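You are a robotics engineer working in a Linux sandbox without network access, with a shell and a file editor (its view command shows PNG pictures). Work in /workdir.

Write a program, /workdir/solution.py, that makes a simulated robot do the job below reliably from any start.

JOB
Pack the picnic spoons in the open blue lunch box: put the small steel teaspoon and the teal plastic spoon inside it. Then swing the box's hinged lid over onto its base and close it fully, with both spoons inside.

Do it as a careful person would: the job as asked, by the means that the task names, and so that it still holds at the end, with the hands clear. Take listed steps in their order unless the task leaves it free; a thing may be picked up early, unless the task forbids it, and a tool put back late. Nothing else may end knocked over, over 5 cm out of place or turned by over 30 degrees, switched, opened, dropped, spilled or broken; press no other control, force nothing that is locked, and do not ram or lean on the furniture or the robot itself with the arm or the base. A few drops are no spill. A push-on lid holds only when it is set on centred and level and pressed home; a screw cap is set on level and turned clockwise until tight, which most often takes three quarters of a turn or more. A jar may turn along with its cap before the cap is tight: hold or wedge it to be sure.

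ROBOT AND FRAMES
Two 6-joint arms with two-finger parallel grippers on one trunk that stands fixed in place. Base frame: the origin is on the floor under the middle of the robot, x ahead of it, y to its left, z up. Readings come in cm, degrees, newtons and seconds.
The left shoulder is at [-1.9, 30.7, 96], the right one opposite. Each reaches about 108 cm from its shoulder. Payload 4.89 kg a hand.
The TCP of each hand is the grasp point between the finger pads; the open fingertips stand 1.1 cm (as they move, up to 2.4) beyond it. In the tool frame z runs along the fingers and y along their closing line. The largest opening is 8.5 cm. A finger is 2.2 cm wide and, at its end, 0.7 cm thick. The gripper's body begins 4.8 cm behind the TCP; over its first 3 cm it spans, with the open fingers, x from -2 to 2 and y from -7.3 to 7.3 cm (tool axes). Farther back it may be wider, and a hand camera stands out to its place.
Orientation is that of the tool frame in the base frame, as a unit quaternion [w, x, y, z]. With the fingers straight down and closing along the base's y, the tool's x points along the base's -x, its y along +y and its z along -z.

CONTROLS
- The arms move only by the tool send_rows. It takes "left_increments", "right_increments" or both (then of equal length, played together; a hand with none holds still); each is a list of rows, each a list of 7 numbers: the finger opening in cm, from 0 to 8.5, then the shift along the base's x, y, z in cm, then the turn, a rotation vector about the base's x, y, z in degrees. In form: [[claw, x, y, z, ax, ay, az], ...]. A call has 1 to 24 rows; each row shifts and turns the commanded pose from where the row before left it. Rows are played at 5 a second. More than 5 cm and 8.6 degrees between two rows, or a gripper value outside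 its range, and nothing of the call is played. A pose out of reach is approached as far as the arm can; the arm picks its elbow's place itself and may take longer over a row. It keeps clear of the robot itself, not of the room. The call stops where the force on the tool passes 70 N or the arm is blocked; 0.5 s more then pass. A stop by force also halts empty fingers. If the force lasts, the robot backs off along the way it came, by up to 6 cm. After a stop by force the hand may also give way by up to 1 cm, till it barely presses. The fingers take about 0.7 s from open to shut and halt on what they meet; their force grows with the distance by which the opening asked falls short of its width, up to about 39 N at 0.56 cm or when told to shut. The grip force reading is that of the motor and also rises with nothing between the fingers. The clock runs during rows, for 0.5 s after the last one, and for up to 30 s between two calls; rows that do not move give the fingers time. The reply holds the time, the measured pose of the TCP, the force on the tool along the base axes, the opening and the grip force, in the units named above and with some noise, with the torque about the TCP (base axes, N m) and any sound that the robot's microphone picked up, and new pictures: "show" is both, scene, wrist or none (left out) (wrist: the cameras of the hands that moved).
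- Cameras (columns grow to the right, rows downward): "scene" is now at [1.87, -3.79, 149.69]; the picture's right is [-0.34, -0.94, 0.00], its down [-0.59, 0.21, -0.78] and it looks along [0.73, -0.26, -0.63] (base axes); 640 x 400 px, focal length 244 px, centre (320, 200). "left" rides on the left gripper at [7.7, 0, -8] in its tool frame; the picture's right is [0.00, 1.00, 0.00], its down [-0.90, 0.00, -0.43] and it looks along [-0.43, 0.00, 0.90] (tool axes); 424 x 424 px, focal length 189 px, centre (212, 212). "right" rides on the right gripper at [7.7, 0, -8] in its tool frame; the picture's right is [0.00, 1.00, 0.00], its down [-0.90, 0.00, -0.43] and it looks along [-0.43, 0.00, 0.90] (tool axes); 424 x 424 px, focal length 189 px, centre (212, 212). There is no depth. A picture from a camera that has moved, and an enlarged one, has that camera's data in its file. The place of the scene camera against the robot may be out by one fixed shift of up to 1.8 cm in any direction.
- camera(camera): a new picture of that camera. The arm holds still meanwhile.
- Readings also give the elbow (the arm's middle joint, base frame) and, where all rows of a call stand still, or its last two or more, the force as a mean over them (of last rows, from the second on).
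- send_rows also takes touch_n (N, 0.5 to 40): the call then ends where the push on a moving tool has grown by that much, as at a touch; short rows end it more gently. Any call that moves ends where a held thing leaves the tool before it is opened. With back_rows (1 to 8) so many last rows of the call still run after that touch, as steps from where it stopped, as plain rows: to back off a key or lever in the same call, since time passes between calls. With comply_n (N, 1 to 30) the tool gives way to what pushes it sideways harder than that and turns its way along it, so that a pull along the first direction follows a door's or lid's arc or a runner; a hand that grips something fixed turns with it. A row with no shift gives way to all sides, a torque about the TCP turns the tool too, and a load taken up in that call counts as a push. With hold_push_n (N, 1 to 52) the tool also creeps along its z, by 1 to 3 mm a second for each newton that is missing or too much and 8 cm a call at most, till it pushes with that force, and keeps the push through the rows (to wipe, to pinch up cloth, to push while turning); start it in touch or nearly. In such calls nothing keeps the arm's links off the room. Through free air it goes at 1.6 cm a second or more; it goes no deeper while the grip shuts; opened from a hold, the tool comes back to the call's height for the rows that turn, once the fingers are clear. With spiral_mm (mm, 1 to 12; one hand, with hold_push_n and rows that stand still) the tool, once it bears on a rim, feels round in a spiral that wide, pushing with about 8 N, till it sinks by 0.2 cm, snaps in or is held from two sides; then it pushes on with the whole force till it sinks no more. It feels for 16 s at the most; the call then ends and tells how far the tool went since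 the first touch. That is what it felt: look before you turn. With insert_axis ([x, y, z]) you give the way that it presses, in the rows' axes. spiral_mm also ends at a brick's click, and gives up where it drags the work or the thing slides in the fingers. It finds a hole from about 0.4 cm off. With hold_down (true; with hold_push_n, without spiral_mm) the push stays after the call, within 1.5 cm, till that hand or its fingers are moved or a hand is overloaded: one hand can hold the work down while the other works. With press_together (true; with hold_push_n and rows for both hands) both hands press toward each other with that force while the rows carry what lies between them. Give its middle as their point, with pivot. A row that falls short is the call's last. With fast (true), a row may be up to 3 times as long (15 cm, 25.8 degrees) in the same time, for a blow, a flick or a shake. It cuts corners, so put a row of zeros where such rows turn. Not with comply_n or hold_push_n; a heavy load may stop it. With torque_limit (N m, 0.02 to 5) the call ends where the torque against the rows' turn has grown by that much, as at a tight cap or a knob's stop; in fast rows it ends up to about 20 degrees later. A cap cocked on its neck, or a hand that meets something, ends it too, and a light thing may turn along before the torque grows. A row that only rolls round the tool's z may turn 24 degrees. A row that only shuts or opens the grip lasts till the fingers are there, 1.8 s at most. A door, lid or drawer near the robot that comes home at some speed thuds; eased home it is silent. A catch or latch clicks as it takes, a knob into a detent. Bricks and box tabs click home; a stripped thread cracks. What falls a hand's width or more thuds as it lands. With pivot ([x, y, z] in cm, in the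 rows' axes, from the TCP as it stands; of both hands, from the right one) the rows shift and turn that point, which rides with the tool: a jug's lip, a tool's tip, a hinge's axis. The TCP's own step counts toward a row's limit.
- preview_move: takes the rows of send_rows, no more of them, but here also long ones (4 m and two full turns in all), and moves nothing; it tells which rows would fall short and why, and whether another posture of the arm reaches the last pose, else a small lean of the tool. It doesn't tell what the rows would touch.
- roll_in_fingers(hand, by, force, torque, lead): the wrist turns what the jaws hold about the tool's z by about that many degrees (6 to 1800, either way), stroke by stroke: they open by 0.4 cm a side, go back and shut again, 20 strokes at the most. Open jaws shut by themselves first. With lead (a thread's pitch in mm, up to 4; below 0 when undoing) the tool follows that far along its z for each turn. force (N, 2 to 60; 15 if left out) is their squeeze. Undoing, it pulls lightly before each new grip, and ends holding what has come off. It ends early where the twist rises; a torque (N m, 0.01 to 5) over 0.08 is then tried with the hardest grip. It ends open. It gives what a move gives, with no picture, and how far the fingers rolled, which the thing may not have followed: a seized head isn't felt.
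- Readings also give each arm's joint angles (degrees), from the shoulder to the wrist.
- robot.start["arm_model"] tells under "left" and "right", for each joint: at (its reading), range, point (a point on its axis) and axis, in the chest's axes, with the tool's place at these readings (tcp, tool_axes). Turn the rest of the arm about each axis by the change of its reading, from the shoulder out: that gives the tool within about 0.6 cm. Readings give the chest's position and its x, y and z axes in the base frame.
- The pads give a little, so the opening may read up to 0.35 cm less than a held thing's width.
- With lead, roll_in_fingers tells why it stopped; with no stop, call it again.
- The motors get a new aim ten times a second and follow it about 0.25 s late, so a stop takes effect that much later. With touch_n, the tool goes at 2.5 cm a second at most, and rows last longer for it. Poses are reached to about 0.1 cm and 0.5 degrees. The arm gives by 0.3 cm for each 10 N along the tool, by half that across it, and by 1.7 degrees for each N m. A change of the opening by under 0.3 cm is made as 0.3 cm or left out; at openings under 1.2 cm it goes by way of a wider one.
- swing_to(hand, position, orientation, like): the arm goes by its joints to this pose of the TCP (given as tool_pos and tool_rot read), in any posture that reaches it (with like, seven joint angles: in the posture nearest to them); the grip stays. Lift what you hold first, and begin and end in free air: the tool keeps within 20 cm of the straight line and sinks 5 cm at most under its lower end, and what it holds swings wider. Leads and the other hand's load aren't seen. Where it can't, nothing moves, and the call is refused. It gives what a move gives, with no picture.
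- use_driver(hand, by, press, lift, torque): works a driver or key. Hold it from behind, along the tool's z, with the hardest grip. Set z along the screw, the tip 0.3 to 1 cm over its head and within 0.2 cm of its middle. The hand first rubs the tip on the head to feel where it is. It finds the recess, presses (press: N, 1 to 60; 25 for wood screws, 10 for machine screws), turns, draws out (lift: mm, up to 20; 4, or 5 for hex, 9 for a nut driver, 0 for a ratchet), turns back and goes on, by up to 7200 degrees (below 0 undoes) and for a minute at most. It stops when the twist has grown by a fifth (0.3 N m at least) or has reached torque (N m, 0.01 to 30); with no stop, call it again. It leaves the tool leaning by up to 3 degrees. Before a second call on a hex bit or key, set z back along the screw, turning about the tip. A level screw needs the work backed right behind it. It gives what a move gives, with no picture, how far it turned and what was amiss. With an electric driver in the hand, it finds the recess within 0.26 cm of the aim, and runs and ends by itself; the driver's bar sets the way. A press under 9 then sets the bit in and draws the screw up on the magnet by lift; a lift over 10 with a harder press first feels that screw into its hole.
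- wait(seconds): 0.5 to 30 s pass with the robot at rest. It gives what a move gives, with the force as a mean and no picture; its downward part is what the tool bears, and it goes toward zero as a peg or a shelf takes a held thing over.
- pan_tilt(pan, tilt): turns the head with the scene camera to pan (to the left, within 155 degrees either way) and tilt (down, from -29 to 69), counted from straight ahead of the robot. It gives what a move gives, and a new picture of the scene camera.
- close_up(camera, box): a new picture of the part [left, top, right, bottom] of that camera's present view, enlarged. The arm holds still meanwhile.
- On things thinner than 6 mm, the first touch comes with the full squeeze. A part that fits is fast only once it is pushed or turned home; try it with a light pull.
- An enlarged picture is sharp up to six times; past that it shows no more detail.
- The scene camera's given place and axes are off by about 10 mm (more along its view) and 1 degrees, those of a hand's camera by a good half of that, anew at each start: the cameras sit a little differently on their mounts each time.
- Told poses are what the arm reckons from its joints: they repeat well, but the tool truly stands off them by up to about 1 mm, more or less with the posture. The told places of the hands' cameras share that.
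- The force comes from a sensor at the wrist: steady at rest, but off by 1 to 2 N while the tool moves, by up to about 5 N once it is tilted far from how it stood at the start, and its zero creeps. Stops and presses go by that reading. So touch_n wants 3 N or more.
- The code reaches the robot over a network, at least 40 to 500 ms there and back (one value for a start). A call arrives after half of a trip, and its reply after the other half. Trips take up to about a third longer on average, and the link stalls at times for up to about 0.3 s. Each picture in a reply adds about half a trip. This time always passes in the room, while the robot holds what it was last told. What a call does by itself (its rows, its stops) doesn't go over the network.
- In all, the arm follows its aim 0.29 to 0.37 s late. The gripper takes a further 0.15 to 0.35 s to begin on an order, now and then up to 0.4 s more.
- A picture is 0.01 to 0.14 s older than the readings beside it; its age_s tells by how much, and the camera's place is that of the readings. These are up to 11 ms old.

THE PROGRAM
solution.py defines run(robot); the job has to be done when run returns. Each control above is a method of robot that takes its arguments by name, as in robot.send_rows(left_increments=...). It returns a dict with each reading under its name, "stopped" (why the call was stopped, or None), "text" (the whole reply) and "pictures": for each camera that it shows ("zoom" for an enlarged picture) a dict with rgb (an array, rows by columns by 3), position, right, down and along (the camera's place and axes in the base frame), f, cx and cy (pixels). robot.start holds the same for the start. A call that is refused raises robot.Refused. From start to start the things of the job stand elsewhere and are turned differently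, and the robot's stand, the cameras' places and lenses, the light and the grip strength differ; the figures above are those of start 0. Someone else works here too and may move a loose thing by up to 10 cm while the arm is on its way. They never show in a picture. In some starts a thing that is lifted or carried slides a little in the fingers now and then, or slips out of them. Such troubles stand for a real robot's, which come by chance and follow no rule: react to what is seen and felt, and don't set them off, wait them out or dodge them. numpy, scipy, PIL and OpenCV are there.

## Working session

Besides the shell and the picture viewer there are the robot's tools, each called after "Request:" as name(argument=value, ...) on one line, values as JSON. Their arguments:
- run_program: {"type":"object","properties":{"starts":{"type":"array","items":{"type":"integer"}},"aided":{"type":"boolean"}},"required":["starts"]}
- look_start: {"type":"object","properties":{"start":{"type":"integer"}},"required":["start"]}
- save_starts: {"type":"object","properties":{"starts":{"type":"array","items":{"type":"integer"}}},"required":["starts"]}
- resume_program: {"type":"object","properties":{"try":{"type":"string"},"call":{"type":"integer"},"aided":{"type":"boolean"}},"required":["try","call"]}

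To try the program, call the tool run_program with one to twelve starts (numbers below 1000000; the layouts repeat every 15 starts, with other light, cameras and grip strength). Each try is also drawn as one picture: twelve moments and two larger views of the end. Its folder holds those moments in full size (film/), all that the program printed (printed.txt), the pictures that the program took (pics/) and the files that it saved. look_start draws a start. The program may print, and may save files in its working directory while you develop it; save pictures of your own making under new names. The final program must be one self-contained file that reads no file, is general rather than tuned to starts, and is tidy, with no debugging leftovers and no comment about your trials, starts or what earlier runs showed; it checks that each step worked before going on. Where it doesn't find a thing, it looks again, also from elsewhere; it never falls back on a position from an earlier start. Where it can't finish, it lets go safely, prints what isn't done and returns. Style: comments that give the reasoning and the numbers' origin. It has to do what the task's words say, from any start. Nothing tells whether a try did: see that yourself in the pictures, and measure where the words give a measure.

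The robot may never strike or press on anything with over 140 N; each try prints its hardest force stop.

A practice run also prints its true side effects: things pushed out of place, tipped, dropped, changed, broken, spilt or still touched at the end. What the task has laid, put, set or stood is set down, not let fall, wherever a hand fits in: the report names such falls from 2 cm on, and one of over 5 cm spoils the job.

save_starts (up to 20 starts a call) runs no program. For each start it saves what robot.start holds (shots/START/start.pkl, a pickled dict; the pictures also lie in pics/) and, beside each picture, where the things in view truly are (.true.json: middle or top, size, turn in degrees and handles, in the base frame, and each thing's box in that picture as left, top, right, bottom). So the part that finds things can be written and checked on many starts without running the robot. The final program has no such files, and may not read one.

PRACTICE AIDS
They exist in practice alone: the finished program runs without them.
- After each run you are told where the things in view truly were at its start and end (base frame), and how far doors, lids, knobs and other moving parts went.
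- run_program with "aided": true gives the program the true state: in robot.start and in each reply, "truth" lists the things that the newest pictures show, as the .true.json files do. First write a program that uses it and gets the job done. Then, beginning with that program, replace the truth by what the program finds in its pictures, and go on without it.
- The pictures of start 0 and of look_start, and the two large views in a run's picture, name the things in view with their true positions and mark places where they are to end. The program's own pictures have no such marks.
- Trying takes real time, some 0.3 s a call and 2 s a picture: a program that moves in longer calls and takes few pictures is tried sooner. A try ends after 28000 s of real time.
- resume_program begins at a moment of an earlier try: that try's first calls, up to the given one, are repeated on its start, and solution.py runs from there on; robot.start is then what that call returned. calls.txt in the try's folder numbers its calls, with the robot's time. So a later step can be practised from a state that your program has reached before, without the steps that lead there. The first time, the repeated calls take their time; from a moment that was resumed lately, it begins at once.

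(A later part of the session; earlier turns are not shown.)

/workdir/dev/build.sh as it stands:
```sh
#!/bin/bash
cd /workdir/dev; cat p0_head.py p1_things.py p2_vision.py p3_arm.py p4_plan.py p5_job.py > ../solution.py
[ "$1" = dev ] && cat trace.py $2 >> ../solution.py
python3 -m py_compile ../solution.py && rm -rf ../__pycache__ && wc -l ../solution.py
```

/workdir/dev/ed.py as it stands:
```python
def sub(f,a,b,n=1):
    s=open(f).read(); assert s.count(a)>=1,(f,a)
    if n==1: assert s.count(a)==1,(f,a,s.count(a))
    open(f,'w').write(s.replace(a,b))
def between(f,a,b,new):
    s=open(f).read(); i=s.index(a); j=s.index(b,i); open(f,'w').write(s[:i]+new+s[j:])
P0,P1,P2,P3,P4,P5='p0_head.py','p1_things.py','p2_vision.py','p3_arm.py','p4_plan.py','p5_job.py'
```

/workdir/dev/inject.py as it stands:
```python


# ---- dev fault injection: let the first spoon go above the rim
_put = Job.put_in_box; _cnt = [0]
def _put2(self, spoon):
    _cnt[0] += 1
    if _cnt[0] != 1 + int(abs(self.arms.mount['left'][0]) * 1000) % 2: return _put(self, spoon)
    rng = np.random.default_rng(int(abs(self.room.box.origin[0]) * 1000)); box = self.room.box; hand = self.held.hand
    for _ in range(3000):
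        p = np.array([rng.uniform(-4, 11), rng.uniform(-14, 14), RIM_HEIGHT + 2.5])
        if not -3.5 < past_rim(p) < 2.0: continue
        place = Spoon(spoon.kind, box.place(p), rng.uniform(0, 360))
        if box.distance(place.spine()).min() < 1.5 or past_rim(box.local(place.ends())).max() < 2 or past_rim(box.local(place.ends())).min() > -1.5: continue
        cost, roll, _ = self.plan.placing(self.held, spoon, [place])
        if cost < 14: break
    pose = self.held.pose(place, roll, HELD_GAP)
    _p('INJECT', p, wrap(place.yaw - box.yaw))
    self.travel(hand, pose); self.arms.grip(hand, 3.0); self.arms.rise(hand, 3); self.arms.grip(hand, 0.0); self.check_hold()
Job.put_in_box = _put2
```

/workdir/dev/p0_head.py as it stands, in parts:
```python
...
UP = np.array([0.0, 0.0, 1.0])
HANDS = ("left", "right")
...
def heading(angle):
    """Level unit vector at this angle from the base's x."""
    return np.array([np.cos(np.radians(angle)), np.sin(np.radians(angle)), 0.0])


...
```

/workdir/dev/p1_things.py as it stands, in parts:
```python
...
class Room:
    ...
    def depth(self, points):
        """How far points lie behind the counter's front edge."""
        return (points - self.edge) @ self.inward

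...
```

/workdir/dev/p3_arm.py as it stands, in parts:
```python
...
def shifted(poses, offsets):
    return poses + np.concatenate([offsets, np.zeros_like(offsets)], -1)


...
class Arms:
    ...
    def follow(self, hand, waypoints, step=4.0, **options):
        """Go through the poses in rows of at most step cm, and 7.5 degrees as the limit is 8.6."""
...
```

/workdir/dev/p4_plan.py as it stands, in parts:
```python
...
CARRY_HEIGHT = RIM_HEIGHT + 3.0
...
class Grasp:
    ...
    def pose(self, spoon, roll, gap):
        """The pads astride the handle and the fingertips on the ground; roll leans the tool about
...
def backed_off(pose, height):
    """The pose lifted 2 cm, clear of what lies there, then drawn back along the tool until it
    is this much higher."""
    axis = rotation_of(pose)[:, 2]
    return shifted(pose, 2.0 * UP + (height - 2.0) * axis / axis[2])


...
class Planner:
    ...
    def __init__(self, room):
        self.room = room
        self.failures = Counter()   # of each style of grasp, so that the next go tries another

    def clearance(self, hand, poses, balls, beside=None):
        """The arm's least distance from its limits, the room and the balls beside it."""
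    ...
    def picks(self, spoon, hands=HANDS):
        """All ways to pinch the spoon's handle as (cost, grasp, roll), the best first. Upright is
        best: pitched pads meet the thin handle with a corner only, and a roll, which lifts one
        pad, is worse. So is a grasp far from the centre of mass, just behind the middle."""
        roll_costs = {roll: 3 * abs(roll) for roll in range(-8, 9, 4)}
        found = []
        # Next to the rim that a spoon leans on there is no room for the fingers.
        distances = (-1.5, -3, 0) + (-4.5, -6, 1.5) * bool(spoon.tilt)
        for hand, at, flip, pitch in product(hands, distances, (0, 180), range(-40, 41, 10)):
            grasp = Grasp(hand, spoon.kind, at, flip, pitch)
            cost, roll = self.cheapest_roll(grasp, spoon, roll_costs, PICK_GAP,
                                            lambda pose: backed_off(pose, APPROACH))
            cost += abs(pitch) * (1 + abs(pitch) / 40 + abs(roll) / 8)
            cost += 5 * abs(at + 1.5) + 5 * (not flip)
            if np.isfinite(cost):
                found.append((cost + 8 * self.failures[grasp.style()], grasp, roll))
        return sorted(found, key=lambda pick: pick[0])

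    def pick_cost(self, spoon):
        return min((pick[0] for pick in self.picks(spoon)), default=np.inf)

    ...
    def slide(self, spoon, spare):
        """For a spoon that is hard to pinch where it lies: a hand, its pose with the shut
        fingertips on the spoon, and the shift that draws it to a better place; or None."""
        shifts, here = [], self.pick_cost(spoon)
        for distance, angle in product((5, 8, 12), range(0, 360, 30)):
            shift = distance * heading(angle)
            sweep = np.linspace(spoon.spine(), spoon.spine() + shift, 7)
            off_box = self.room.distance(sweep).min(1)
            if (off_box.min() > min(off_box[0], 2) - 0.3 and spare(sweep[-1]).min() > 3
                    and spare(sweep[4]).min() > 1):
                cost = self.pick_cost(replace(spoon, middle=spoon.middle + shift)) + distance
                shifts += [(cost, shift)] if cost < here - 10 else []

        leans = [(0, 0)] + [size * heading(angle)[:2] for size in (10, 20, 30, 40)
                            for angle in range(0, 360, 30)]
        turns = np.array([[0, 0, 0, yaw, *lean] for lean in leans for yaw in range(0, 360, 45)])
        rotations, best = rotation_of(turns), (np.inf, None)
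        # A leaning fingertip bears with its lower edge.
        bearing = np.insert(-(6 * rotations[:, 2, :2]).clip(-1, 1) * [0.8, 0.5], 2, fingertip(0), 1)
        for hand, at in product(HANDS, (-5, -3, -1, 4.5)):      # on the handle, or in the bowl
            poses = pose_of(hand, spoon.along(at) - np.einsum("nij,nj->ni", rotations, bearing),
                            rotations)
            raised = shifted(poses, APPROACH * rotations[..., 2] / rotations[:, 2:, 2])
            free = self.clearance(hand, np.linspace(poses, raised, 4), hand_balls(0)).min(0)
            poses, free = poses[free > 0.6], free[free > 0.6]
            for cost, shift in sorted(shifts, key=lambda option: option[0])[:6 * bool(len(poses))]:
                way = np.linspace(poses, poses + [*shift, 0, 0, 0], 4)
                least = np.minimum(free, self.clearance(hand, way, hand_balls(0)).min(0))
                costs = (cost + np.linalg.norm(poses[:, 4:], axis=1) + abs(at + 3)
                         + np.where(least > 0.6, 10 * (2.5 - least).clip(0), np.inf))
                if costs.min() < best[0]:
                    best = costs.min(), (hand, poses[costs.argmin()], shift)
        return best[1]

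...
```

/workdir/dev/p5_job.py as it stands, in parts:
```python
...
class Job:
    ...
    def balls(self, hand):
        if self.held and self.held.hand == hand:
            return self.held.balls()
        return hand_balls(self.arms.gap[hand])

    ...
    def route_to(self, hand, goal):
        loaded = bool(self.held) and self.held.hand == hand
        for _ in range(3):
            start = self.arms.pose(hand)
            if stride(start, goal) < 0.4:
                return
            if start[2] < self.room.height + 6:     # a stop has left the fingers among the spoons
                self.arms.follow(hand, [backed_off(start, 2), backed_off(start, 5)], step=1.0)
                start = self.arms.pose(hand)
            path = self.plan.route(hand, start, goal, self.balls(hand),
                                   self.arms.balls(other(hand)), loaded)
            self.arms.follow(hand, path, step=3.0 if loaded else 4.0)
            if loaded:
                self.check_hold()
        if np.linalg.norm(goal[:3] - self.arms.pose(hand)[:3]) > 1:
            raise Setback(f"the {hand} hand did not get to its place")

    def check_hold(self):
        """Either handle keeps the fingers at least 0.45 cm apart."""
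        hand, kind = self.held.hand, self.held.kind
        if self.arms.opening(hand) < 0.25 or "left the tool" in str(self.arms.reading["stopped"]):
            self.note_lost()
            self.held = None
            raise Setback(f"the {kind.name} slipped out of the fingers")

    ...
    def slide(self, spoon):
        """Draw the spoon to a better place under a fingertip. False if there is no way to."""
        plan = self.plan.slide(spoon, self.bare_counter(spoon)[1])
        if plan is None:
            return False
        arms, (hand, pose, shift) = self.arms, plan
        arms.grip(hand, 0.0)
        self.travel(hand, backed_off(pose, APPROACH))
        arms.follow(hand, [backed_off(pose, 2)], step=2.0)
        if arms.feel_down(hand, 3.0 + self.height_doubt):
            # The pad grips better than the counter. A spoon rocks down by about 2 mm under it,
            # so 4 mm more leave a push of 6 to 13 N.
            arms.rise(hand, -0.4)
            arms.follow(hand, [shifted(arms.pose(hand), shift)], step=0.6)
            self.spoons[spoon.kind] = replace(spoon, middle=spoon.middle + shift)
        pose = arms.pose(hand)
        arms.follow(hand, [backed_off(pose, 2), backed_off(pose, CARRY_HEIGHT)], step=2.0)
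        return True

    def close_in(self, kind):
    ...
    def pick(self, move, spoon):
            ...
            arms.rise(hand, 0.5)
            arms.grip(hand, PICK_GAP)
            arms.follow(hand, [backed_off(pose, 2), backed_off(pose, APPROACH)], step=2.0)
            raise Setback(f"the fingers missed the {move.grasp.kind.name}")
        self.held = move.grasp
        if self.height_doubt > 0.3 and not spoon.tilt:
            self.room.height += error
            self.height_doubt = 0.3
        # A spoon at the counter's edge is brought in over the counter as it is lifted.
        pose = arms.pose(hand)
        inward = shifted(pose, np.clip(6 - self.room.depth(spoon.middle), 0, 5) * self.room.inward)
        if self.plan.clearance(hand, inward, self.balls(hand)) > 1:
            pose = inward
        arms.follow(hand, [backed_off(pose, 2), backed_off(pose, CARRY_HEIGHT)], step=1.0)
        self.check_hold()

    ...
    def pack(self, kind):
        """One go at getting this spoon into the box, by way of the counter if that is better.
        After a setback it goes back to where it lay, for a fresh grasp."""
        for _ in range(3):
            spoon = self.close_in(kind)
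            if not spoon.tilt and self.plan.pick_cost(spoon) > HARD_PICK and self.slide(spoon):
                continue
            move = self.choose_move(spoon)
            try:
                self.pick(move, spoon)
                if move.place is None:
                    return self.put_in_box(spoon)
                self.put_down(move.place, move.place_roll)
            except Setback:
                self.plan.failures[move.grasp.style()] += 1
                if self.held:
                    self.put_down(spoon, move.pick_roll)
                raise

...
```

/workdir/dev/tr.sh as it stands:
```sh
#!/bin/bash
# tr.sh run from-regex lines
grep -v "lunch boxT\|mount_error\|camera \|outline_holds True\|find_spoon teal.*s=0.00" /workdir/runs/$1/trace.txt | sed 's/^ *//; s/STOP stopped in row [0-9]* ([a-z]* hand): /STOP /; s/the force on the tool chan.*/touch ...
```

Request:
run_program(starts=[0], aided=true)

```text
start 0: the program ran to its end; ended at 437 s after 187 calls; force stops 0; side effects: none; picture: runs/015_start0/film.png
truly, at the start (base frame, cm): teaspoon middle [73.6, -5.1, 91.7], turned -99.0 degrees; lunch box top [69.8, -27.3, 91.4], turned 123.0 degrees; teal plastic spoon middle [58.9, 21.0, 91.7], turned -127.0 degrees; lunch box lid middle [60.4, -33.3, 102.0], turned to 105.0 degrees (shut 0.0, open 105.0); lid middle [82.7, -44.5, 112.0], turned -177.0 degrees; lunch box middle [69.8, -27.3, 93.1], turned 123.0 degrees
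truly, at the end (base frame, cm): lunch box lid middle [69.2, -27.5, 97.7], turned to -0.0 degrees (shut 0.0, open 105.0); lid middle [82.7, -44.5, 112.0], turned -177.0 degrees; lunch box middle [69.0, -27.7, 93.1], turned 126.0 degrees
truly, parts that move: lunch box lid turns from 0 (shut) to 105 (open) degrees: 105 at the start, -0 to 105 on the way, -0 at the end; left dish cupboard cupboard door turns from 0 (shut) to 94 (open) degrees: 0 at the start, 0 to 0 on the way, 0 at the end; top dish cupboard drawer slides from 0 (shut) to 475 (open) mm: 0 at the start, 0 to 0 on the way, 0 at the end; second dish cupboard drawer slides from 0 (shut) to 475 (open) mm: 0 at the start, 0 to 0 on the way, 0 at the end
Trying again: the steel teaspoon slipped out of the fingers.
Trying again: the teal spoon slipped out of the fingers.
Trying again: the teal spoon slipped out of the fingers.
Done: both spoons are in the lunch box and its lid is latched.
```

```bash
cd /workdir/dev; ./tr.sh 015_start0 "^pack" 400 | grep -v "^#" | cut -c1-100 | head -150
```

```text
pack t 16.2
search t 16.2
find_spoon stee[73.3 -4.5 91.9] -93 s=0.89
find_spoon teal[58.8 21.1 91.9] -126 s=0.96
find_spoon stee[73.9 -5.  91.9] -98 s=0.91
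choose_move -> move 12 right at-1.5 f180 p0 r0,0.0 None  0 h=91.24
pick t 31.4
TRUE teaspoon [73.9, -5.2, 91.7] -99.0 3
TRUE teaspoon [74.3, -0.7, 91.7] -95.0 16
PRINT Trying again: the steel teaspoon slipped out of the fingers.
TRUE teaspoon [74.3, -0.7, 91.7] -95.0 18
find_box box[ 69.9 -27.1  91.2] 33.1 lid 105 0.99
find_spoon stee[ 58.8 -18.5  91.7] -60 s=0.07
take_stock -> None  0 h=91.00
pack t 49.9
find_spoon teal[58.9 21.2 91.7] -127 s=0.97
choose_move -> move 16 right at-1.5 f180 p0 r0,0.0 None  0 h=91.00
pick t 55.9
TRUE teal [58.9, 21.0, 91.7] -128.0 0
TRUE teal [59.2, 21.0, 98.9] -128.0 0
INJECT [6.6 3.  6.8] 47.03563122918641
TRUE teal [73.8, -18.4, 98.1] 91.0 16
TRUE teal [73.7, -21.0, 98.1] 79.0 18
TRUE teal [78.4, -18.5, 91.7] 166.0 177
TRUE lunch box [69.8, -27.3, 93.2] 123.0 0
PRINT Trying again: the teal spoon slipped out of the fingers.
find_box box[ 69.8 -27.4  91.3] 33.0 lid 106 0.98
find_spoon stee[ 79.7 -20.   91.7] -8 s=0.09
find_spoon teal[ 78.9 -18.6  91.7] 168 s=0.84
take_stock -> None  0 h=91.00
pack t 84.7
find_spoon stee[74.7 -0.6 91.7] -93 s=0.92
find_spoon stee[74.6 -0.7 91.7] -94 s=0.84
choose_move -> move 19 right at-1.5 f0 p0 r0,0.0 None  0 h=91.00
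pick t 97.0
TRUE teaspoon [74.7, -0.8, 91.7] -95.0 1
TRUE teaspoon [74.6, -0.7, 99.1] -95.0 1
put_in_box t 112.0
TRUE teaspoon [68.1, -28.6, 99.0] -57.0 12
TRUE teaspoon [68.2, -28.6, 96.8] -57.0 12
TRUE teaspoon [68.1, -28.6, 96.8] -57.0 12
set_down t 116.2
TRUE teaspoon [68.2, -28.6, 92.2] -57.0 11
TRUE teaspoon [68.2, -28.6, 92.5] -57.0 11
TRUE teaspoon [68.1, -28.6, 92.1] -57.0 13
find_box box[ 69.9 -27.4  91.2] 33.1 lid 106 0.99
find_spoon stee[ 68.3 -28.8  92.1] -56 s=1.00
find_spoon teal[ 79.1 -18.6  91.7] 168 s=0.84
take_stock -> None  1 h=91.00
pack t 128.1
find_spoon teal[ 78.6 -18.4  91.7] 167 s=0.98
choose_move -> move 28 right at-1.5 f0 p0 r0,0.0 None  1 h=91.00
pick t 139.3
TRUE teal [78.4, -18.4, 91.7] 167.0 177
TRUE teal [79.0, -18.5, 97.0] 166.0 145
TRUE lunch box lid [60.4, -33.4, 102.0] 105.0 None
TRUE lunch box [69.8, -27.3, 93.1] 123.0 0
put_in_box t 153.9
TRUE teaspoon [67.5, -29.0, 92.1] -54.0 13
TRUE teal [78.7, -23.5, 91.7] 101.0 177
TRUE lunch box lid [60.0, -34.2, 102.0] 105.0 None
TRUE lunch box [69.1, -27.6, 93.1] 126.0 0
PRINT Trying again: the teal spoon slipped out of the fingers.
find_box box[ 69.  -27.5  91.3] 36.2 lid 107 0.99
find_spoon stee[ 67.4 -29.1  92.1] -55 s=0.99
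find_spoon teal[ 78.5 -23.4  91.7] 104 s=0.90
take_stock -> None  1 h=91.00
pack t 158.3
find_spoon teal[ 78.7 -23.5  91.7] 101 s=0.97
slide t 162.7
bare_counter t 162.7
TRUE teal [78.7, -23.4, 91.7] 101.0 176
TRUE teal [78.8, -23.4, 91.7] 101.0 174
TRUE teal [78.7, -23.5, 91.7] 101.0 177
find_spoon teal[ 79.8 -29.6  91.7] 99 s=0.27
search t 187.3
find_spoon teal[ 79.  -23.7  91.7] 102 s=0.99
find_spoon teal[ 78.8 -23.8  91.7] 101 s=0.98
slide t 214.5
bare_counter t 214.5
TRUE teal [78.8, -23.5, 91.7] 101.0 176
TRUE teal [78.8, -23.5, 91.7] 101.0 177
find_spoon teal[ 79.2 -25.5  91.7] -82 s=0.27
search t 237.5
find_spoon teal[ 78.8 -23.3  91.7] 105 s=0.95
find_spoon teal[ 78.9 -23.8  91.7] 101 s=0.99
slide t 261.7
bare_counter t 261.7
find_box box[ 69.2 -27.5  91.2] 35.9 lid 106 0.98
find_spoon stee[ 67.7 -29.   92.1] -53 s=1.00
find_spoon teal[ 79.  -24.   91.7] 108 s=0.56
take_stock -> None  1 h=91.00
pack t 282.4
find_spoon teal[ 79.  -23.4  91.7] 102 s=0.98
slide t 286.6
bare_counter t 286.6
TRUE teal [78.8, -23.5, 91.6] 101.0 177
TRUE teal [78.9, -23.6, 91.7] 101.0 177
find_spoon teal[ 79.9 -31.   91.7] 98 s=0.27
search t 308.6
find_spoon teal[ 76.7 -14.9  91.7] -78 s=0.38
find_spoon teal[ 78.5 -23.5  91.7] 102 s=0.98
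find_spoon teal[ 78.8 -23.8  91.7] 100 s=0.98
slide t 330.2
bare_counter t 330.2
TRUE teal [78.9, -23.6, 91.6] 101.0 177
TRUE teal [79.1, -18.1, 91.7] 103.0 177
find_spoon teal[ 79.2 -18.   91.7] 104 s=0.68
find_spoon teal[ 79.2 -18.3  91.7] 104 s=0.98
choose_move -> move 40 right at-1.5 f180 p0 r0,0.0 None  1 h=91.00
pick t 362.2
TRUE teal [79.2, -18.1, 91.7] 105.0 177
TRUE teal [79.2, -18.1, 99.0] 105.0 177
put_in_box t 376.8
TRUE teal [70.7, -26.1, 98.9] 126.0 171
TRUE teal [70.7, -26.1, 96.6] 126.0 171
set_down t 379.8
TRUE teal [70.6, -26.1, 92.1] 126.0 171
TRUE teal [70.6, -26.1, 92.4] 126.0 171
TRUE teal [70.7, -26.1, 92.1] 126.0 177
find_box box[ 69.3 -27.7  91.2] 36.3 lid 106 0.99
find_spoon stee[ 67.9 -29.3  92.1] -53 s=1.00
find_spoon teal[ 70.9 -26.3  92.1] 127 s=0.99
take_stock -> None  2 h=91.00
swing_lid t 395.9
TRUE lunch box lid [69.3, -27.5, 98.0] 2.6 None
view_box t 411.1
find_box box[ 69.3 -27.5  91.2] 36.2 lid 3 0.97
TRUE lunch box lid [69.3, -27.5, 98.0] 2.5 None
TRUE lunch box [69.2, -27.6, 93.1] 126.0 0
TRUE lunch box lid [69.3, -27.5, 98.0] 2.2 None
TRUE lunch box lid [69.3, -27.5, 97.9] 1.9 None
TRUE lunch box [69.1, -27.6, 93.1] 126.0 0
TRUE lunch box lid [69.3, -27.5, 97.8] 1.0 None
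TRUE lunch box lid [69.3, -27.5, 97.7] 0.2 None
TRUE lunch box [69.1, -27.7, 93.1] 126.0 0
TRUE lunch box lid [69.3, -27.5, 97.7] -0.0 None
TRUE teaspoon [67.3, -29.0, 92.1] -54.0 13
TRUE teal [70.6, -26.1, 92.1] 126.0 177
TRUE lunch box lid [69.2, -27.5, 97.7] -0.0 None
TRUE lunch box [69.0, -27.7, 93.1] 126.0 0
press_lid -> True  2 h=91.00
PRINT Done: both spoons are in the lunch box and its lid is latched.
```

```bash
cd /workdir/dev; ./tr.sh 015_start0 "^slide" 400 | awk '/^slide/{c=10} c>0{print; c--}' | cut -c1-100 | grep -v "^bare\|find_"; ls /workdir/runs/015_start0/film | head -20
```

```text
slide t 162.7
#80 t170.0 r n21 [78.86, -18.45, 104.11] Fz 1.2 gap 0.0  
#81 t171.9 r n5 [77.5, -19.15, 96.28] Fz 1.5 gap 0.0  
#82 t174.3 r n11 [77.53, -19.14, 94.57] Fz 3.2 gap 0.0 STOP touch
TRUE teal [78.7, -23.4, 91.7] 101.0 176
#83 t175.4 r n1 [77.57, -19.12, 94.52] Fz 8.4 gap 0.0  
TRUE teal [78.8, -23.4, 91.7] 101.0 174
#84 t180.5 r n21 [87.72, -25.21, 94.19] Fz 0.6 gap 0.0  
TRUE teal [78.7, -23.5, 91.7] 101.0 177
slide t 214.5
#96 t220.2 r n12 [78.42, -18.18, 104.27] Fz 0.2 gap 0.0  
#97 t222.1 r n5 [77.71, -19.42, 96.16] Fz 1.1 gap 0.0  
#98 t224.4 r n11 [77.73, -19.45, 94.44] Fz 3.0 gap 0.0 STOP touch
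#99 t225.5 r n1 [77.74, -19.44, 94.4] Fz 8.4 gap 0.0  
TRUE teal [78.8, -23.5, 91.7] 101.0 176
#100 t230.6 r n21 [87.96, -25.53, 94.06] Fz 0.0 gap 0.0  
TRUE teal [78.8, -23.5, 91.7] 101.0 177
#101 t232.6 r n4 [88.35, -24.77, 101.28] Fz 0.1 gap 0.0  
slide t 261.7
#112 t268.7 r n18 [78.14, -19.54, 104.07] Fz 0.4 gap 0.0  
#113 t270.4 r n4 [78.07, -19.36, 96.15] Fz 0.5 gap 0.0  
#114 t272.9 r n11 [78.05, -19.34, 94.48] Fz 0.6 gap 0.0 STOP touch
#115 t274.0 r n1 [78.02, -19.3, 94.49] Fz 9.1 gap 0.0  
#116 t278.9 r n20 [84.0, -29.75, 94.09] Fz 0.0 gap 0.0  
#117 t280.6 r n4 [84.01, -29.77, 101.39] Fz -1.0 gap 0.0  
#118 t282.4 r n4 [73.0, -23.57, 110.32] Fz 0.0 gap 0.0  
slide t 286.6
#122 t290.9 r n3 [78.07, -19.03, 104.07] Fz 0.5 gap 0.0  
#123 t292.6 r n4 [78.06, -19.08, 96.13] Fz 0.4 gap 0.0  
#124 t295.0 r n11 [78.05, -19.08, 94.48] Fz 1.8 gap 0.0 STOP touch
#125 t296.1 r n1 [78.05, -19.08, 94.48] Fz 8.0 gap 0.0  
TRUE teal [78.8, -23.5, 91.6] 101.0 177
#126 t301.0 r n20 [84.09, -29.49, 94.07] Fz 0.0 gap 0.0  
TRUE teal [78.9, -23.6, 91.7] 101.0 177
#127 t302.7 r n4 [84.04, -29.47, 101.39] Fz -0.4 gap 0.0  
slide t 330.2
#138 t338.8 l n20 [45.07, 32.06, 125.85] Fz -0.3 gap 0.0  
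#139 t342.3 r n12 [78.04, -19.46, 103.99] Fz 0.1 gap 0.0  
#140 t344.0 r n4 [77.99, -19.37, 96.16] Fz 1.0 gap 0.0  
#141 t346.4 r n11 [77.99, -19.36, 94.49] Fz 0.3 gap 0.0 STOP touch
#142 t347.5 r n1 [77.98, -19.36, 94.48] Fz 8.1 gap 0.0  
TRUE teal [78.9, -23.6, 91.6] 101.0 177
#143 t352.4 r n20 [78.01, -7.36, 94.03] Fz 0.2 gap 0.0  
TRUE teal [79.1, -18.1, 91.7] 103.0 177
00_0s.png
01_27s.png
02_43s.png
03_66s.png
04_97s.png
05_121s.png
06_144s.png
07_182s.png
08_233s.png
09_295s.png
10_359s.png
11_437s.png
```

```bash
cd /workdir/dev; for r in 012_start4 013_start34 013_start49; do ./tr.sh $r "^pack" 600 | grep -B1 -A9 "^slide" | cut -c1-100 | grep -v "^bare"; echo; done; grep -c "^slide" ../runs/01[123]*/trace.txt | grep -v ":0"
```

```text
find_spoon stee[91.8  4.5 91.6] -101 s=0.73
slide t 31.1
#18 t38.2 l n24 [45.03, 32.09, 125.99] Fz -0.4 gap 0.0  
#19 t42.8 r n15 [81.67, -7.6, 126.7] Fz -0.6 gap 0.0  
PRINT Trying again: no hand can take the steel teaspoon where it lies.
#21 t46.4 r n6 [84.94, -10.57, 115.34] Fz 0.4 gap 0.0  
find_box box[ 92.4 -13.4  91.3] -101.0 lid 107 0.98
find_spoon stee[101.  -16.6  92.4] 80 s=0.06
take_stock -> None  0 h=90.93
pack t 46.4
--
find_spoon stee[92.   4.3 91.6] -103 s=0.78
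slide t 90.0
#41 t95.1 l n15 [45.01, 32.09, 125.9] Fz -0.3 gap 3.2  
#42 t99.6 r n18 [84.25, -14.59, 119.94] Fz -1.1 gap 0.0  
PRINT Trying again: no hand can take the steel teaspoon where it lies.
#44 t101.7 r n2 [87.66, -19.67, 115.4] Fz -0.4 gap 0.0  
find_box box[ 92.2 -13.2  91.3] -100.9 lid 105 0.99
find_spoon stee[100.7 -16.5  92.4] 79 s=0.05
take_stock -> None  0 h=90.93
pack t 101.7
--
find_spoon stee[92.1  4.4 91.6] -103 s=0.72
slide t 160.3
#70 t165.2 l n14 [45.0, 31.83, 125.88] Fz -0.2 gap 2.19  
#71 t170.4 r n18 [82.04, -15.05, 125.7] Fz -1.0 gap 0.0  
PRINT Trying again: no hand can take the steel teaspoon where it lies.
#73 t172.9 r n4 [87.55, -19.76, 115.38] Fz -0.9 gap 0.0  
find_box box[ 92.2 -13.3  91.4] -101.0 lid 105 0.99
find_spoon stee[101.4 -13.1  92.5] -100 s=0.06
find_spoon teal[ 91.5 -15.6  92.5] -11 s=0.99
take_stock -> None  1 h=90.92
--
find_spoon stee[92.   4.3 91.6] -103 s=0.70
slide t 185.6
#78 t190.7 l n14 [44.88, 32.0, 125.99] Fz 0.1 gap 2.19  
#79 t194.7 r n15 [81.83, -7.32, 126.7] Fz -0.8 gap 0.0  
PRINT Trying again: no hand can take the steel teaspoon where it lies.
#81 t197.8 r n6 [85.93, -9.75, 109.85] Fz -0.4 gap 0.0  
find_box box[ 92.3 -13.3  91.3] -101.2 lid 107 0.96
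find_spoon stee[100.9 -16.5  92.4] 79 s=0.08
find_spoon teal[ 91.6 -15.5  92.4] -11 s=0.97
take_stock -> None  1 h=90.92
--
find_spoon stee[92.   4.3 91.6] -104 s=0.85
slide t 204.3
#85 t208.3 r n5 [77.45, -2.88, 117.51] Fz -1.1 gap 0.0  
#87 t211.6 l n1 [44.92, 32.07, 125.94] Fz 0.1 gap 0.0  
#88 t217.9 r n24 [45.05, -42.05, 125.91] Fz -1.4 gap 0.0  
#89 t222.1 l n16 [91.65, 9.97, 104.09] Fz -0.1 gap 0.0  
#90 t223.9 l n5 [93.15, 7.44, 96.18] Fz 0.0 gap 0.0  
#91 t226.4 l n11 [93.15, 7.46, 94.13] Fz 0.9 gap 0.0 STOP touch
TRUE teaspoon [91.9, 4.1, 91.7] -105.0 4
#92 t227.4 l n1 [93.15, 7.45, 94.1] Fz 3.3 gap 0.0  
--
find_spoon stee[92.   4.5 91.6] -102 s=0.71
slide t 258.2
#103 t263.3 l n14 [45.11, 31.95, 126.04] Fz -0.3 gap 0.0  
#104 t267.9 r n15 [81.76, -7.44, 126.84] Fz -0.2 gap 0.0  
PRINT Trying again: no hand can take the steel teaspoon where it lies.
#106 t271.5 r n6 [86.02, -9.7, 109.84] Fz -0.6 gap 0.0  
find_box box[ 92.3 -13.4  91.3] -101.1 lid 107 0.96
find_spoon stee[100.9 -16.5  92.4] 79 s=0.08
find_spoon teal[ 91.6 -15.6  92.4] -11 s=0.97
take_stock -> None  1 h=90.92
--
find_spoon stee[91.7  4.3 91.6] -105 s=0.82
slide t 276.7
#110 t279.8 r n6 [77.42, -3.12, 117.67] Fz -1.4 gap 0.0  
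#112 t286.4 r n24 [45.04, -41.88, 126.09] Fz -0.7 gap 0.0  
#113 t289.9 l n14 [91.44, 10.0, 104.28] Fz -0.2 gap 0.0  
#114 t291.6 l n5 [92.91, 7.46, 96.16] Fz 0.3 gap 0.0  
#115 t294.1 l n11 [92.91, 7.45, 94.11] Fz 1.1 gap 0.0 STOP touch
TRUE teaspoon [91.8, 4.2, 91.7] -105.0 15
#116 t295.0 l n1 [92.91, 7.45, 94.1] Fz 2.1 gap 0.0  
TRUE teaspoon [91.8, 4.2, 91.7] -105.0 14

find_spoon stee[91.8  4.5 91.7] -101 s=0.80
slide t 29.9
#18 t37.4 l n15 [91.3, 10.2, 104.26] Fz 0.2 gap 0.0  
#19 t39.2 l n5 [92.75, 7.59, 96.34] Fz 0.1 gap 0.0  
#20 t42.0 l n15 [92.71, 7.59, 94.0] Fz 1.5 gap 0.0 STOP touch
TRUE teaspoon [92.0, 4.1, 91.7] -104.0 7
#21 t43.0 l n1 [92.7, 7.59, 93.97] Fz 6.5 gap 0.0  
TRUE teaspoon [91.9, 4.1, 91.7] -104.0 7
#22 t46.6 l n14 [85.93, 11.65, 93.92] Fz 6.9 gap 0.0  
TRUE teaspoon [85.2, 8.1, 91.7] -106.0 14

find_spoon stee[92.   4.2 91.8] -101 s=0.77
slide t 34.8
#19 t42.5 l n18 [91.5, 9.97, 104.31] Fz 0.4 gap 0.0  
#20 t44.2 l n5 [92.97, 7.41, 96.37] Fz 0.4 gap 0.0  
#21 t46.8 l n15 [92.97, 7.4, 94.05] Fz 2.1 gap 0.0 STOP touch
TRUE teaspoon [91.9, 4.1, 91.7] -104.0 7
#22 t47.7 l n1 [92.95, 7.4, 94.02] Fz 6.9 gap 0.0  
TRUE teaspoon [91.9, 4.1, 91.7] -104.0 8
#23 t51.1 l n14 [86.17, 11.42, 93.98] Fz 6.2 gap 0.0  
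TRUE teaspoon [85.1, 8.0, 91.7] -107.0 14

../runs/012_start4/trace.txt:7
../runs/013_start34/trace.txt:1
../runs/013_start49/trace.txt:1
```

```bash
cd /workdir/dev; cat > e.py <<'EOF'
from ed import *
sub(P4,'''    def pick_cost(self, spoon):''','''    def lifting(self, grasp, pose):
        """Waypoints that lift the held spoon. On the first 2 cm it is brought in from the counter's
        edge, or drawn out from under the box's overhanging rim."""
        shifts = np.array([size * heading(angle) for size in (0, 1.5, 3, 5)
                           for angle in range(0, 360, 30)])
        low, high = (shifted(backed_off(pose, height), shifts) for height in (2, CARRY_HEIGHT))
        ways = np.concatenate([np.linspace(pose, low, 4)[1:], np.linspace(low, high, 4)[1:]])
        cost = (np.linalg.norm(shifts, axis=1) + 2 * (6 - self.room.depth(low[:, :3])).clip(0)
                + 15 * (0.8 - self.clearance(grasp.hand, ways, grasp.balls())).clip(0).mean(0))
        return low[cost.argmin()], high[cost.argmin()]

    def pick_cost(self, spoon):''')
between(P5,"        # A spoon at the counter's edge is brought","        self.check_hold()",'''        pose = arms.pose(hand)
        arms.follow(hand, [shifted(pose, CARRY_HEIGHT * UP)] if spoon.tilt
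                    else self.plan.lifting(move.grasp, pose), step=1.0)
''')
sub(P4,'''        for hand, at in product(HANDS, (-5, -3, -1, 4.5)):      # on the handle, or in the bowl
''','''        # The flat handle is best. The bowl may lie upside down, and a fingertip slips off a dome.
        for hand, (at, doubt) in product(HANDS, ((-3, 0), (-5, 2), (-1, 2), (1, 8), (4.5, 40))):
            doubt += 15 * self.failures[spoon.kind, at]
''')
sub(P4,"+ abs(at + 3)\n","+ doubt\n")
sub(P4,'''                    best = costs.min(), (hand, poses[costs.argmin()], shift)
''','''                    best = costs.min(), (hand, at, poses[costs.argmin()], shift)
''')
sub(P4,'''a hand, its pose with the shut
        fingertips on the spoon, and the shift that draws it to a better place; or None."""''','''a hand, where along the spoon it
        presses with shut fingers, its pose there, and the shift to a better place; or None."""''')
sub(P4,"self.failures = Counter()   # of each style of grasp, so that the next go tries another","self.tried = Counter()      # grasps that failed and slides, so that the next go differs")
sub(P4,"self.failures[","self.tried[",0)
sub(P5,"self.plan.failures[","self.plan.tried[",0)
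sub(P5,'''        arms, (hand, pose, shift) = self.arms, plan
''','''        arms, (hand, at, pose, shift) = self.arms, plan
        self.plan.tried[spoon.kind, at] += 1
''')
sub(P5,"replace(spoon, middle=spoon.middle + shift)\n","replace(spoon, middle=spoon.middle + shift / 2, score=0.0)\n")
EOF
python3 e.py; ./build.sh dev; sed -n 76,81p ../runs/015_start0/calls.txt | cut -c1-100
```

```text
1679 ../solution.py
76 158.3 s send_rows
77 158.6 s camera
78 162.7 s send_rows
79 162.9 s camera
80 170.0 s send_rows
81 171.9 s send_rows
```

Request:
resume_program(try="015_start0", call=78, aided=true)

```text
start 0: the program ran to its end; ended at 378 s after 102 calls; force stops 0; side effects: none; picture: runs/016_start0/film.png
truly, at the start (base frame, cm): teaspoon middle [73.6, -5.1, 91.7], turned -99.0 degrees; lunch box top [69.8, -27.3, 91.4], turned 123.0 degrees; teal plastic spoon middle [58.9, 21.0, 91.7], turned -127.0 degrees; lunch box lid middle [60.4, -33.3, 102.0], turned to 105.0 degrees (shut 0.0, open 105.0); lid middle [82.7, -44.5, 112.0], turned -177.0 degrees; lunch box middle [69.8, -27.3, 93.1], turned 123.0 degrees
truly, at the end (base frame, cm): lunch box lid middle [68.9, -27.7, 97.7], turned to -0.0 degrees (shut 0.0, open 105.0); lid middle [82.7, -44.5, 112.0], turned -177.0 degrees; lunch box middle [68.7, -27.9, 93.1], turned 127.0 degrees
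truly, parts that move: lunch box lid turns from 0 (shut) to 105 (open) degrees: 105 at the start, -0 to 105 on the way, -0 at the end; left dish cupboard cupboard door turns from 0 (shut) to 94 (open) degrees: 0 at the start, 0 to 0 on the way, 0 at the end; top dish cupboard drawer slides from 0 (shut) to 475 (open) mm: 0 at the start, 0 to 0 on the way, 0 at the end; second dish cupboard drawer slides from 0 (shut) to 475 (open) mm: 0 at the start, 0 to 0 on the way, 0 at the end
Done: both spoons are in the lunch box and its lid is latched.
```

```bash
cd /workdir/dev; ./tr.sh 016_start0 "^pack" 400 | awk '/^slide/{c=11} c>0||/^pack|^search|choose|^pick|take_st/{print; c--}' | cut -c1-100 | grep -v "^bare"
```

```text
pack t 183.6
search t 183.6
choose_move -> move 42 right at-1.5 f180 p0 r4,0.0 None  0 h=91.15
pick t 207.7
take_stock -> None  1 h=90.95
pack t 237.6
slide t 248.1
#43 t253.0 r n1 [80.21, -29.04, 105.42] Fz 0.4 gap 0.0  
#44 t257.5 r n18 [78.63, -22.76, 103.98] Fz 0.0 gap 0.0  
#45 t259.2 r n4 [78.52, -22.72, 96.05] Fz 0.7 gap 0.0  
#46 t261.9 r n11 [78.53, -22.66, 93.91] Fz 2.3 gap 0.0 STOP touch
TRUE teal [78.7, -23.5, 91.6] 101.0 177
#47 t263.0 r n1 [78.52, -22.66, 93.89] Fz 8.0 gap 0.0  
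#48 t265.7 r n9 [82.76, -20.12, 93.44] Fz 0.0 gap 0.0  
TRUE teal [78.8, -23.2, 91.7] 100.0 177
#49 t267.4 r n4 [82.86, -20.12, 100.77] Fz -0.9 gap 0.0  
slide t 275.5
#54 t284.8 r n18 [79.11, -24.31, 103.99] Fz 0.2 gap 0.0  
#55 t286.5 r n4 [79.04, -24.49, 96.02] Fz 1.0 gap 0.0  
#56 t289.4 r n11 [79.02, -24.49, 93.66] Fz 2.3 gap 0.0 STOP touch
TRUE teal [78.9, -23.3, 91.7] 100.0 171
#57 t290.5 r n1 [79.02, -24.49, 93.64] Fz 8.0 gap 0.0  
#58 t293.3 r n9 [83.28, -22.02, 93.64] Fz 8.2 gap 0.0  
TRUE teal [82.9, -20.9, 91.6] 104.0 171
#59 t295.1 r n4 [83.33, -21.93, 100.47] Fz -0.4 gap 0.0  
TRUE teal [82.9, -20.8, 91.7] 104.0 177
choose_move -> move 16 right at-1.5 f180 p0 r0,0.0 None  1 h=90.95
pick t 303.1
take_stock -> None  2 h=90.95
```

```bash
cd /workdir/dev; ./build.sh dev inject.py
```

```text
1698 ../solution.py
```

Request:
run_program(starts=[1,2,3,6,8,11], aided=true)

```text
start 1: the program ran to its end; ended at 203 s after 106 calls; force stops 0; side effects: none; picture: runs/017_start1/film.png
truly, at the start (base frame, cm): teaspoon middle [69.4, 21.5, 91.7], turned -175.0 degrees; lunch box top [65.9, -5.2, 91.4], turned -176.0 degrees; teal plastic spoon middle [72.2, 30.4, 91.7], turned -179.0 degrees; lunch box lid middle [66.7, -16.4, 102.0], turned to 105.0 degrees (shut 0.0, open 105.0)
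truly, at the end (base frame, cm): teal plastic spoon middle [65.5, -3.5, 92.1], turned 3.0 degrees; lunch box lid middle [65.8, -5.0, 97.7], turned to -0.0 degrees (shut 0.0, open 105.0)
truly, parts that move: lunch box lid turns from 0 (shut) to 105 (open) degrees: 105 at the start, -0 to 105 on the way, -0 at the end; top dish cupboard drawer slides from 0 (shut) to 475 (open) mm: 0 at the start, 0 to 0 on the way, 0 at the end; second dish cupboard drawer slides from 0 (shut) to 475 (open) mm: 0 at the start, 0 to 0 on the way, 0 at the end; left dish cupboard cupboard door turns from 0 (shut) to 94 (open) degrees: 0 at the start, 0 to 0 on the way, 0 at the end
Trying again: the steel teaspoon slipped out of the fingers.
Trying again: the teal spoon slipped out of the fingers.
Done: both spoons are in the lunch box and its lid is latched.

start 2: the program ran to its end; ended at 227 s after 97 calls; force stops 0; side effects: none; picture: runs/017_start2/film.png
truly, at the start (base frame, cm): teaspoon middle [58.4, 6.5, 91.7], turned -42.0 degrees; lunch box top [80.9, -24.5, 91.4], turned -23.0 degrees; teal plastic spoon middle [64.2, 28.6, 91.7], turned -168.0 degrees; lunch box lid middle [85.3, -14.2, 102.0], turned to 105.0 degrees (shut 0.0, open 105.0)
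truly, at the end (base frame, cm): teaspoon middle [82.3, -36.6, 91.7], turned 145.0 degrees; lunch box top [80.9, -24.5, 91.4], turned -23.0 degrees; teal plastic spoon middle [80.3, -26.3, 92.1], turned 157.0 degrees; lunch box lid middle [85.3, -14.2, 102.0], turned to 105.0 degrees (shut 0.0, open 105.0); lid middle [81.0, -41.4, 112.0], turned -178.0 degrees; water bottle middle [81.0, -41.4, 101.6], turned -178.0 degrees
truly, parts that move: lunch box lid turns from 0 (shut) to 105 (open) degrees: 105 at the start, 105 to 105 on the way, 105 at the end; top dish cupboard drawer slides from 0 (shut) to 475 (open) mm: 0 at the start, 0 to 0 on the way, 0 at the end; left dish cupboard cupboard door turns from 0 (shut) to 94 (open) degrees: 0 at the start, 0 to 0 on the way, 0 at the end; second dish cupboard drawer slides from 0 (shut) to 475 (open) mm: 0 at the start, 0 to 0 on the way, 0 at the end
Trying again: the steel teaspoon slipped out of the fingers.
Trying again: no hand can take the steel teaspoon where it lies.
Trying again: no hand can take the steel teaspoon where it lies.
Trying again: no hand can take the steel teaspoon where it lies.
Trying again: no hand can take the steel teaspoon where it lies.
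Trying again: no hand can take the steel teaspoon where it lies.
Trying again: no hand can take the steel teaspoon where it lies.
Trying again: no hand can take the steel teaspoon where it lies.
Stopped: the steel teaspoon could not be got into the box.
Not done: the steel teaspoon is not in the box; the lid is not shut.

start 3: the program ran to its end; ended at 398 s after 186 calls; force stops 0; side effects: none; picture: runs/017_start3/film.png
truly, at the start (base frame, cm): teaspoon middle [72.7, 8.2, 91.7], turned 64.0 degrees; teal plastic spoon middle [81.9, 22.9, 91.7], turned -140.0 degrees; lunch box lid middle [66.2, -21.5, 102.0], turned to 105.0 degrees (shut 0.0, open 105.0)
truly, at the end (base frame, cm): teaspoon middle [79.2, -27.2, 95.2], turned 123.0 degrees; teal plastic spoon middle [78.5, -17.0, 92.1], turned -77.0 degrees; lunch box lid middle [65.6, -19.9, 102.0], turned to 105.0 degrees (shut 0.0, open 105.0)
truly, parts that move: lunch box lid turns from 0 (shut) to 105 (open) degrees: 105 at the start, 105 to 105 on the way, 105 at the end; top dish cupboard drawer slides from 0 (shut) to 475 (open) mm: 0 at the start, 0 to 0 on the way, 0 at the end; left dish cupboard cupboard door turns from 0 (shut) to 94 (open) degrees: 0 at the start, 0 to 0 on the way, 0 at the end; second dish cupboard drawer slides from 0 (shut) to 475 (open) mm: 0 at the start, 0 to 0 on the way, 0 at the end
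Trying again: the steel teaspoon slipped out of the fingers.
Trying again: the fingers missed the steel teaspoon.
Trying again: the fingers missed the steel teaspoon.
Trying again: the fingers missed the steel teaspoon.
Trying again: the fingers missed the steel teaspoon.
Trying again: the steel teaspoon met something on the way down.
Trying again: the fingers missed the steel teaspoon.
Trying again: the fingers missed the steel teaspoon.
Stopped: the steel teaspoon could not be got into the box.
Not done: the steel teaspoon is not in the box; the lid is not shut.

start 6: the program ran to its end; ended at 356 s after 161 calls; force stops 0; side effects: none; picture: runs/017_start6/film.png
truly, at the start (base frame, cm): teaspoon middle [59.4, 10.7, 91.7], turned -20.0 degrees; lunch box top [74.3, -16.2, 91.4], turned 165.0 degrees; teal plastic spoon middle [74.1, 13.6, 91.7], turned -62.0 degrees; lunch box lid middle [71.5, -27.0, 102.0], turned to 105.0 degrees (shut 0.0, open 105.0)
truly, at the end (base frame, cm): teal plastic spoon middle [74.5, -14.0, 92.1], turned -15.0 degrees; lunch box lid middle [74.4, -16.0, 97.7], turned to -0.0 degrees (shut 0.0, open 105.0); lid middle [81.8, -44.0, 112.0], turned -177.0 degrees
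truly, parts that move: lunch box lid turns from 0 (shut) to 105 (open) degrees: 105 at the start, -0 to 105 on the way, -0 at the end; top dish cupboard drawer slides from 0 (shut) to 475 (open) mm: 0 at the start, 0 to 0 on the way, 0 at the end; second dish cupboard drawer slides from 0 (shut) to 475 (open) mm: 0 at the start, 0 to 0 on the way, 0 at the end; left dish cupboard cupboard door turns from 0 (shut) to 94 (open) degrees: 0 at the start, 0 to 0 on the way, 0 at the end
Trying again: the steel teaspoon slipped out of the fingers.
Trying again: the teal spoon slipped out of the fingers.
Trying again: the steel teaspoon slipped out of the fingers.
Trying again: the teal spoon slipped out of the fingers.
Trying again: the steel teaspoon slipped out of the fingers.
Done: both spoons are in the lunch box and its lid is latched.

start 8: the program ran to its end; ended at 286 s after 153 calls; force stops 0; side effects: none; picture: runs/017_start8/film.png
truly, at the start (base frame, cm): teaspoon middle [70.2, 3.4, 91.7], turned -56.0 degrees; lunch box top [64.9, -26.1, 91.4], turned 142.0 degrees; teal plastic spoon middle [66.5, 14.1, 91.7], turned -180.0 degrees; lunch box lid middle [58.0, -34.9, 102.0], turned to 105.0 degrees (shut 0.0, open 105.0); lid middle [79.4, -47.6, 112.0], turned 179.0 degrees; lunch box middle [64.9, -26.1, 93.1], turned 142.0 degrees
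truly, at the end (base frame, cm): lunch box lid middle [64.0, -27.6, 97.7], turned to -0.0 degrees (shut 0.0, open 105.0); lid middle [79.4, -47.6, 112.0], turned 179.0 degrees; lunch box middle [63.8, -27.8, 93.1], turned 141.0 degrees; water bottle middle [79.4, -47.6, 101.6], turned 179.0 degrees
truly, parts that move: lunch box lid turns from 0 (shut) to 105 (open) degrees: 105 at the start, -0 to 105 on the way, -0 at the end; top dish cupboard drawer slides from 0 (shut) to 475 (open) mm: 0 at the start, 0 to 0 on the way, 0 at the end; second dish cupboard drawer slides from 0 (shut) to 475 (open) mm: 0 at the start, 0 to 0 on the way, 0 at the end
Trying again: the fingers missed the steel teaspoon.
Trying again: the steel teaspoon slipped out of the fingers.
Done: both spoons are in the lunch box and its lid is latched.

start 11: the program ran to its end; ended at 427 s after 178 calls; force stops 0; side effects: none; picture: runs/017_start11/film.png
truly, at the start (base frame, cm): teaspoon middle [78.2, 20.5, 91.7], turned -177.0 degrees; lunch box top [73.7, -22.2, 91.4], turned -98.0 degrees; teal plastic spoon middle [64.3, 29.6, 91.7], turned -76.0 degrees; lunch box lid middle [84.8, -23.8, 102.0], turned to 105.0 degrees (shut 0.0, open 105.0); lid middle [88.2, -35.7, 112.0], turned -177.0 degrees; lunch box middle [73.7, -22.2, 93.1], turned -98.0 degrees; water bottle middle [88.2, -35.7, 101.6], turned -177.0 degrees
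truly, at the end (base frame, cm): lunch box lid middle [73.7, -22.3, 97.7], turned to -0.0 degrees (shut 0.0, open 105.0)
truly, parts that move: lunch box lid turns from 0 (shut) to 105 (open) degrees: 105 at the start, -0 to 105 on the way, -0 at the end; top dish cupboard drawer slides from 0 (shut) to 475 (open) mm: 0 at the start, 0 to 0 on the way, 0 at the end; second dish cupboard drawer slides from 0 (shut) to 475 (open) mm: 0 at the start, 0 to 0 on the way, 0 at the end; left dish cupboard cupboard door turns from 0 (shut) to 94 (open) degrees: 0 at the start, 0 to 0 on the way, 0 at the end
Trying again: the steel teaspoon slipped out of the fingers.
Trying again: the teal spoon slipped out of the fingers.
Trying again: the fingers missed the steel teaspoon.
Trying again: the steel teaspoon slipped out of the fingers.
Done: both spoons are in the lunch box and its lid is latched.
```

```bash
cd /workdir/dev; cat > inj.sh <<'EOF'
#!/bin/bash
# inj.sh run kind(stee|teal) lines
if [ "$2" = stee ]; then T="TRUE teaspoon"; else T="TRUE teal"; fi
./tr.sh $1 "^INJECT" 900 | grep "^INJ\|^PRINT\|find_spoon $2\|$T\|choose_move\|^slide\|^search\|^put_\|touch" | awk '{if($1=="TRUE"){t=$0}else{if(t)print t; t=""; print}}' | sed 's/choose_move -> //; s/Trying again: //; s/find_spoon /see /; s/ None.*//; s/Fz.*//' | head -${3:-40}
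EOF
chmod +x inj.sh; for r in 1:teal 3:stee; do echo == $r; ./inj.sh 017_start${r%:*} ${r#*:} 60; done
```

```text
== 1:teal
INJECT [7.4 1.8 6.8] -145.9299069344287
TRUE teal [62.2, -0.6, 94.3] -51.0 25
PRINT the teal spoon slipped out of the fingers.
see teal[62.3 -1.  94.3] -50 s=0.70 tilt 26
move 21 right at-1.5 f180 p0 r0,0.0
#52 t104.4 r n10 [72.65, 9.34, 93.44] 
put_in_box t 109.3
#60 t117.3 r n19 [67.61, -6.95, 93.99] 
TRUE teal [62.2, -0.5, 94.3] -51.0 24
see teal[62.4 -0.7 94.3] -50 s=0.98 tilt 27
see teal[62.3 -0.7 94.3] -51 s=0.99 tilt 27
move 53 right at-6.0 f180 p0 r0,0.0
TRUE teal [62.2, -0.6, 101.6] -50.0 24
put_in_box t 144.1
TRUE teal [65.7, -3.6, 97.3] 4.0 12
#79 t154.7 r n18 [59.88, -4.18, 94.05] 
TRUE teal [65.6, -3.5, 92.1] 3.0 0
see teal[65.7 -3.5 92. ] 4 s=0.96
TRUE teal [65.6, -3.4, 92.1] 3.0 0
#97 t186.8 r n24 [65.41, -0.4, 101.48] 
TRUE teal [65.5, -3.5, 92.1] 3.0 0
#104 t197.5 r n9 [65.33, -0.39, 100.94] 
PRINT Done: both spoons are in the lunch box and its lid is latched.
== 3:stee
INJECT [ -0.  -10.1   6.8] 107.62104003409803
TRUE teaspoon [79.9, -28.1, 94.8] 130.0 33
PRINT the steel teaspoon slipped out of the fingers.
see stee[ 79.1 -27.6  94.3] 130 s=0.38 tilt 30
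move 16 left at-1.5 f180 p0 r0,0 teal[69.9 10.2 91.7] -90 s=1.00  0 h=90.97
#39 t85.9 l n10 [83.01, 23.92, 93.33] 
put_down t 90.9
#45 t100.4 l n3 [69.86, 11.67, 93.46] 
move 15 right at-1.5 f180 p0 r0,0.0
#55 t126.0 r n10 [69.81, 11.61, 93.4] 
put_in_box t 131.3
#63 t141.0 r n18 [78.37, -17.48, 93.91] 
see stee[ 79.4 -27.5  94.5] 134 s=0.47 tilt 32
see stee[ 81.3 -29.9  94.5] -52 s=0.70 tilt 36
see stee[ 82.2 -31.3  93.2] -51 s=0.55 tilt 37
see stee[ 81.5 -30.4  94.1] -51 s=0.45 tilt 37
move 76 right at-6.0 f0 p0 r8,0.0
PRINT the fingers missed the steel teaspoon.
see stee[ 79.2 -27.5  94.3] 134 s=0.33 tilt 28
see stee[ 81.1 -29.6  94.8] -52 s=0.52 tilt 42
move 75 right at-4.5 f180 p20 r0,0.0
PRINT the fingers missed the steel teaspoon.
see stee[ 79.1 -27.5  94.5] 132 s=0.51 tilt 32
see stee[ 81.6 -30.4  94. ] -52 s=0.67 tilt 35
see stee[ 81.5 -30.1  94.3] -52 s=0.52 tilt 34
move 76 right at-6.0 f0 p-10 r0,0.0
PRINT the fingers missed the steel teaspoon.
see stee[ 79.2 -27.5  94.3] 134 s=0.32 tilt 28
see stee[ 81.3 -29.8  94.7] -52 s=0.56 tilt 45
move 100 right at-6.0 f180 p10 r-8,0.0
PRINT the fingers missed the steel teaspoon.
see stee[ 79.1 -27.5  94.5] 131 s=0.44 tilt 33
see stee[ 81.8 -30.5  93.9] -52 s=0.69 tilt 35
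see stee[ 82.1 -31.1  93.3] -53 s=0.51 tilt 37
move 90 right at0.0 f0 p-10 r4,0.0
TRUE teaspoon [79.9, -28.0, 102.2] 126.0 32
put_in_box t 297.2
TRUE teaspoon [73.8, -15.0, 97.1] 129.0 67
#143 t305.4 r n20 [75.18, -18.95, 97.06] 
TRUE teaspoon [73.6, -14.1, 99.4] 123.0 63
put_down t 307.0
TRUE teaspoon [79.2, -27.2, 95.2] 123.0 34
PRINT the steel teaspoon met something on the way down.
see stee[ 76.2 -22.5  93.8] -63 s=0.28 tilt -17
see stee[ 80.4 -29.1  94.2] -58 s=0.44 tilt 34
see stee[ 80.3 -28.7  94.3] -57 s=0.56 tilt 38
move 73 right at-6.0 f180 p0 r-4,0.0
PRINT the fingers missed the steel teaspoon.
see stee[ 78.6 -26.5  94.9] 124 s=0.41 tilt 39
see stee[ 81.7 -31.8  92.9] -62 s=0.85 tilt 27
see stee[ 80.4 -29.   94.1] -57 s=0.47 tilt 33
see stee[ 80.1 -28.3  94.3] -49 s=0.51 tilt 38
move 97 right at-6.0 f0 p0 r8,0.0
PRINT the fingers missed the steel teaspoon.
see stee[ 75.1 -21.7  93.7] -52 s=0.22 tilt -15
PRINT Stopped: the steel teaspoon could not be got into the box.
PRINT Not done: the steel teaspoon is not in the box; the lid is not shut.
```

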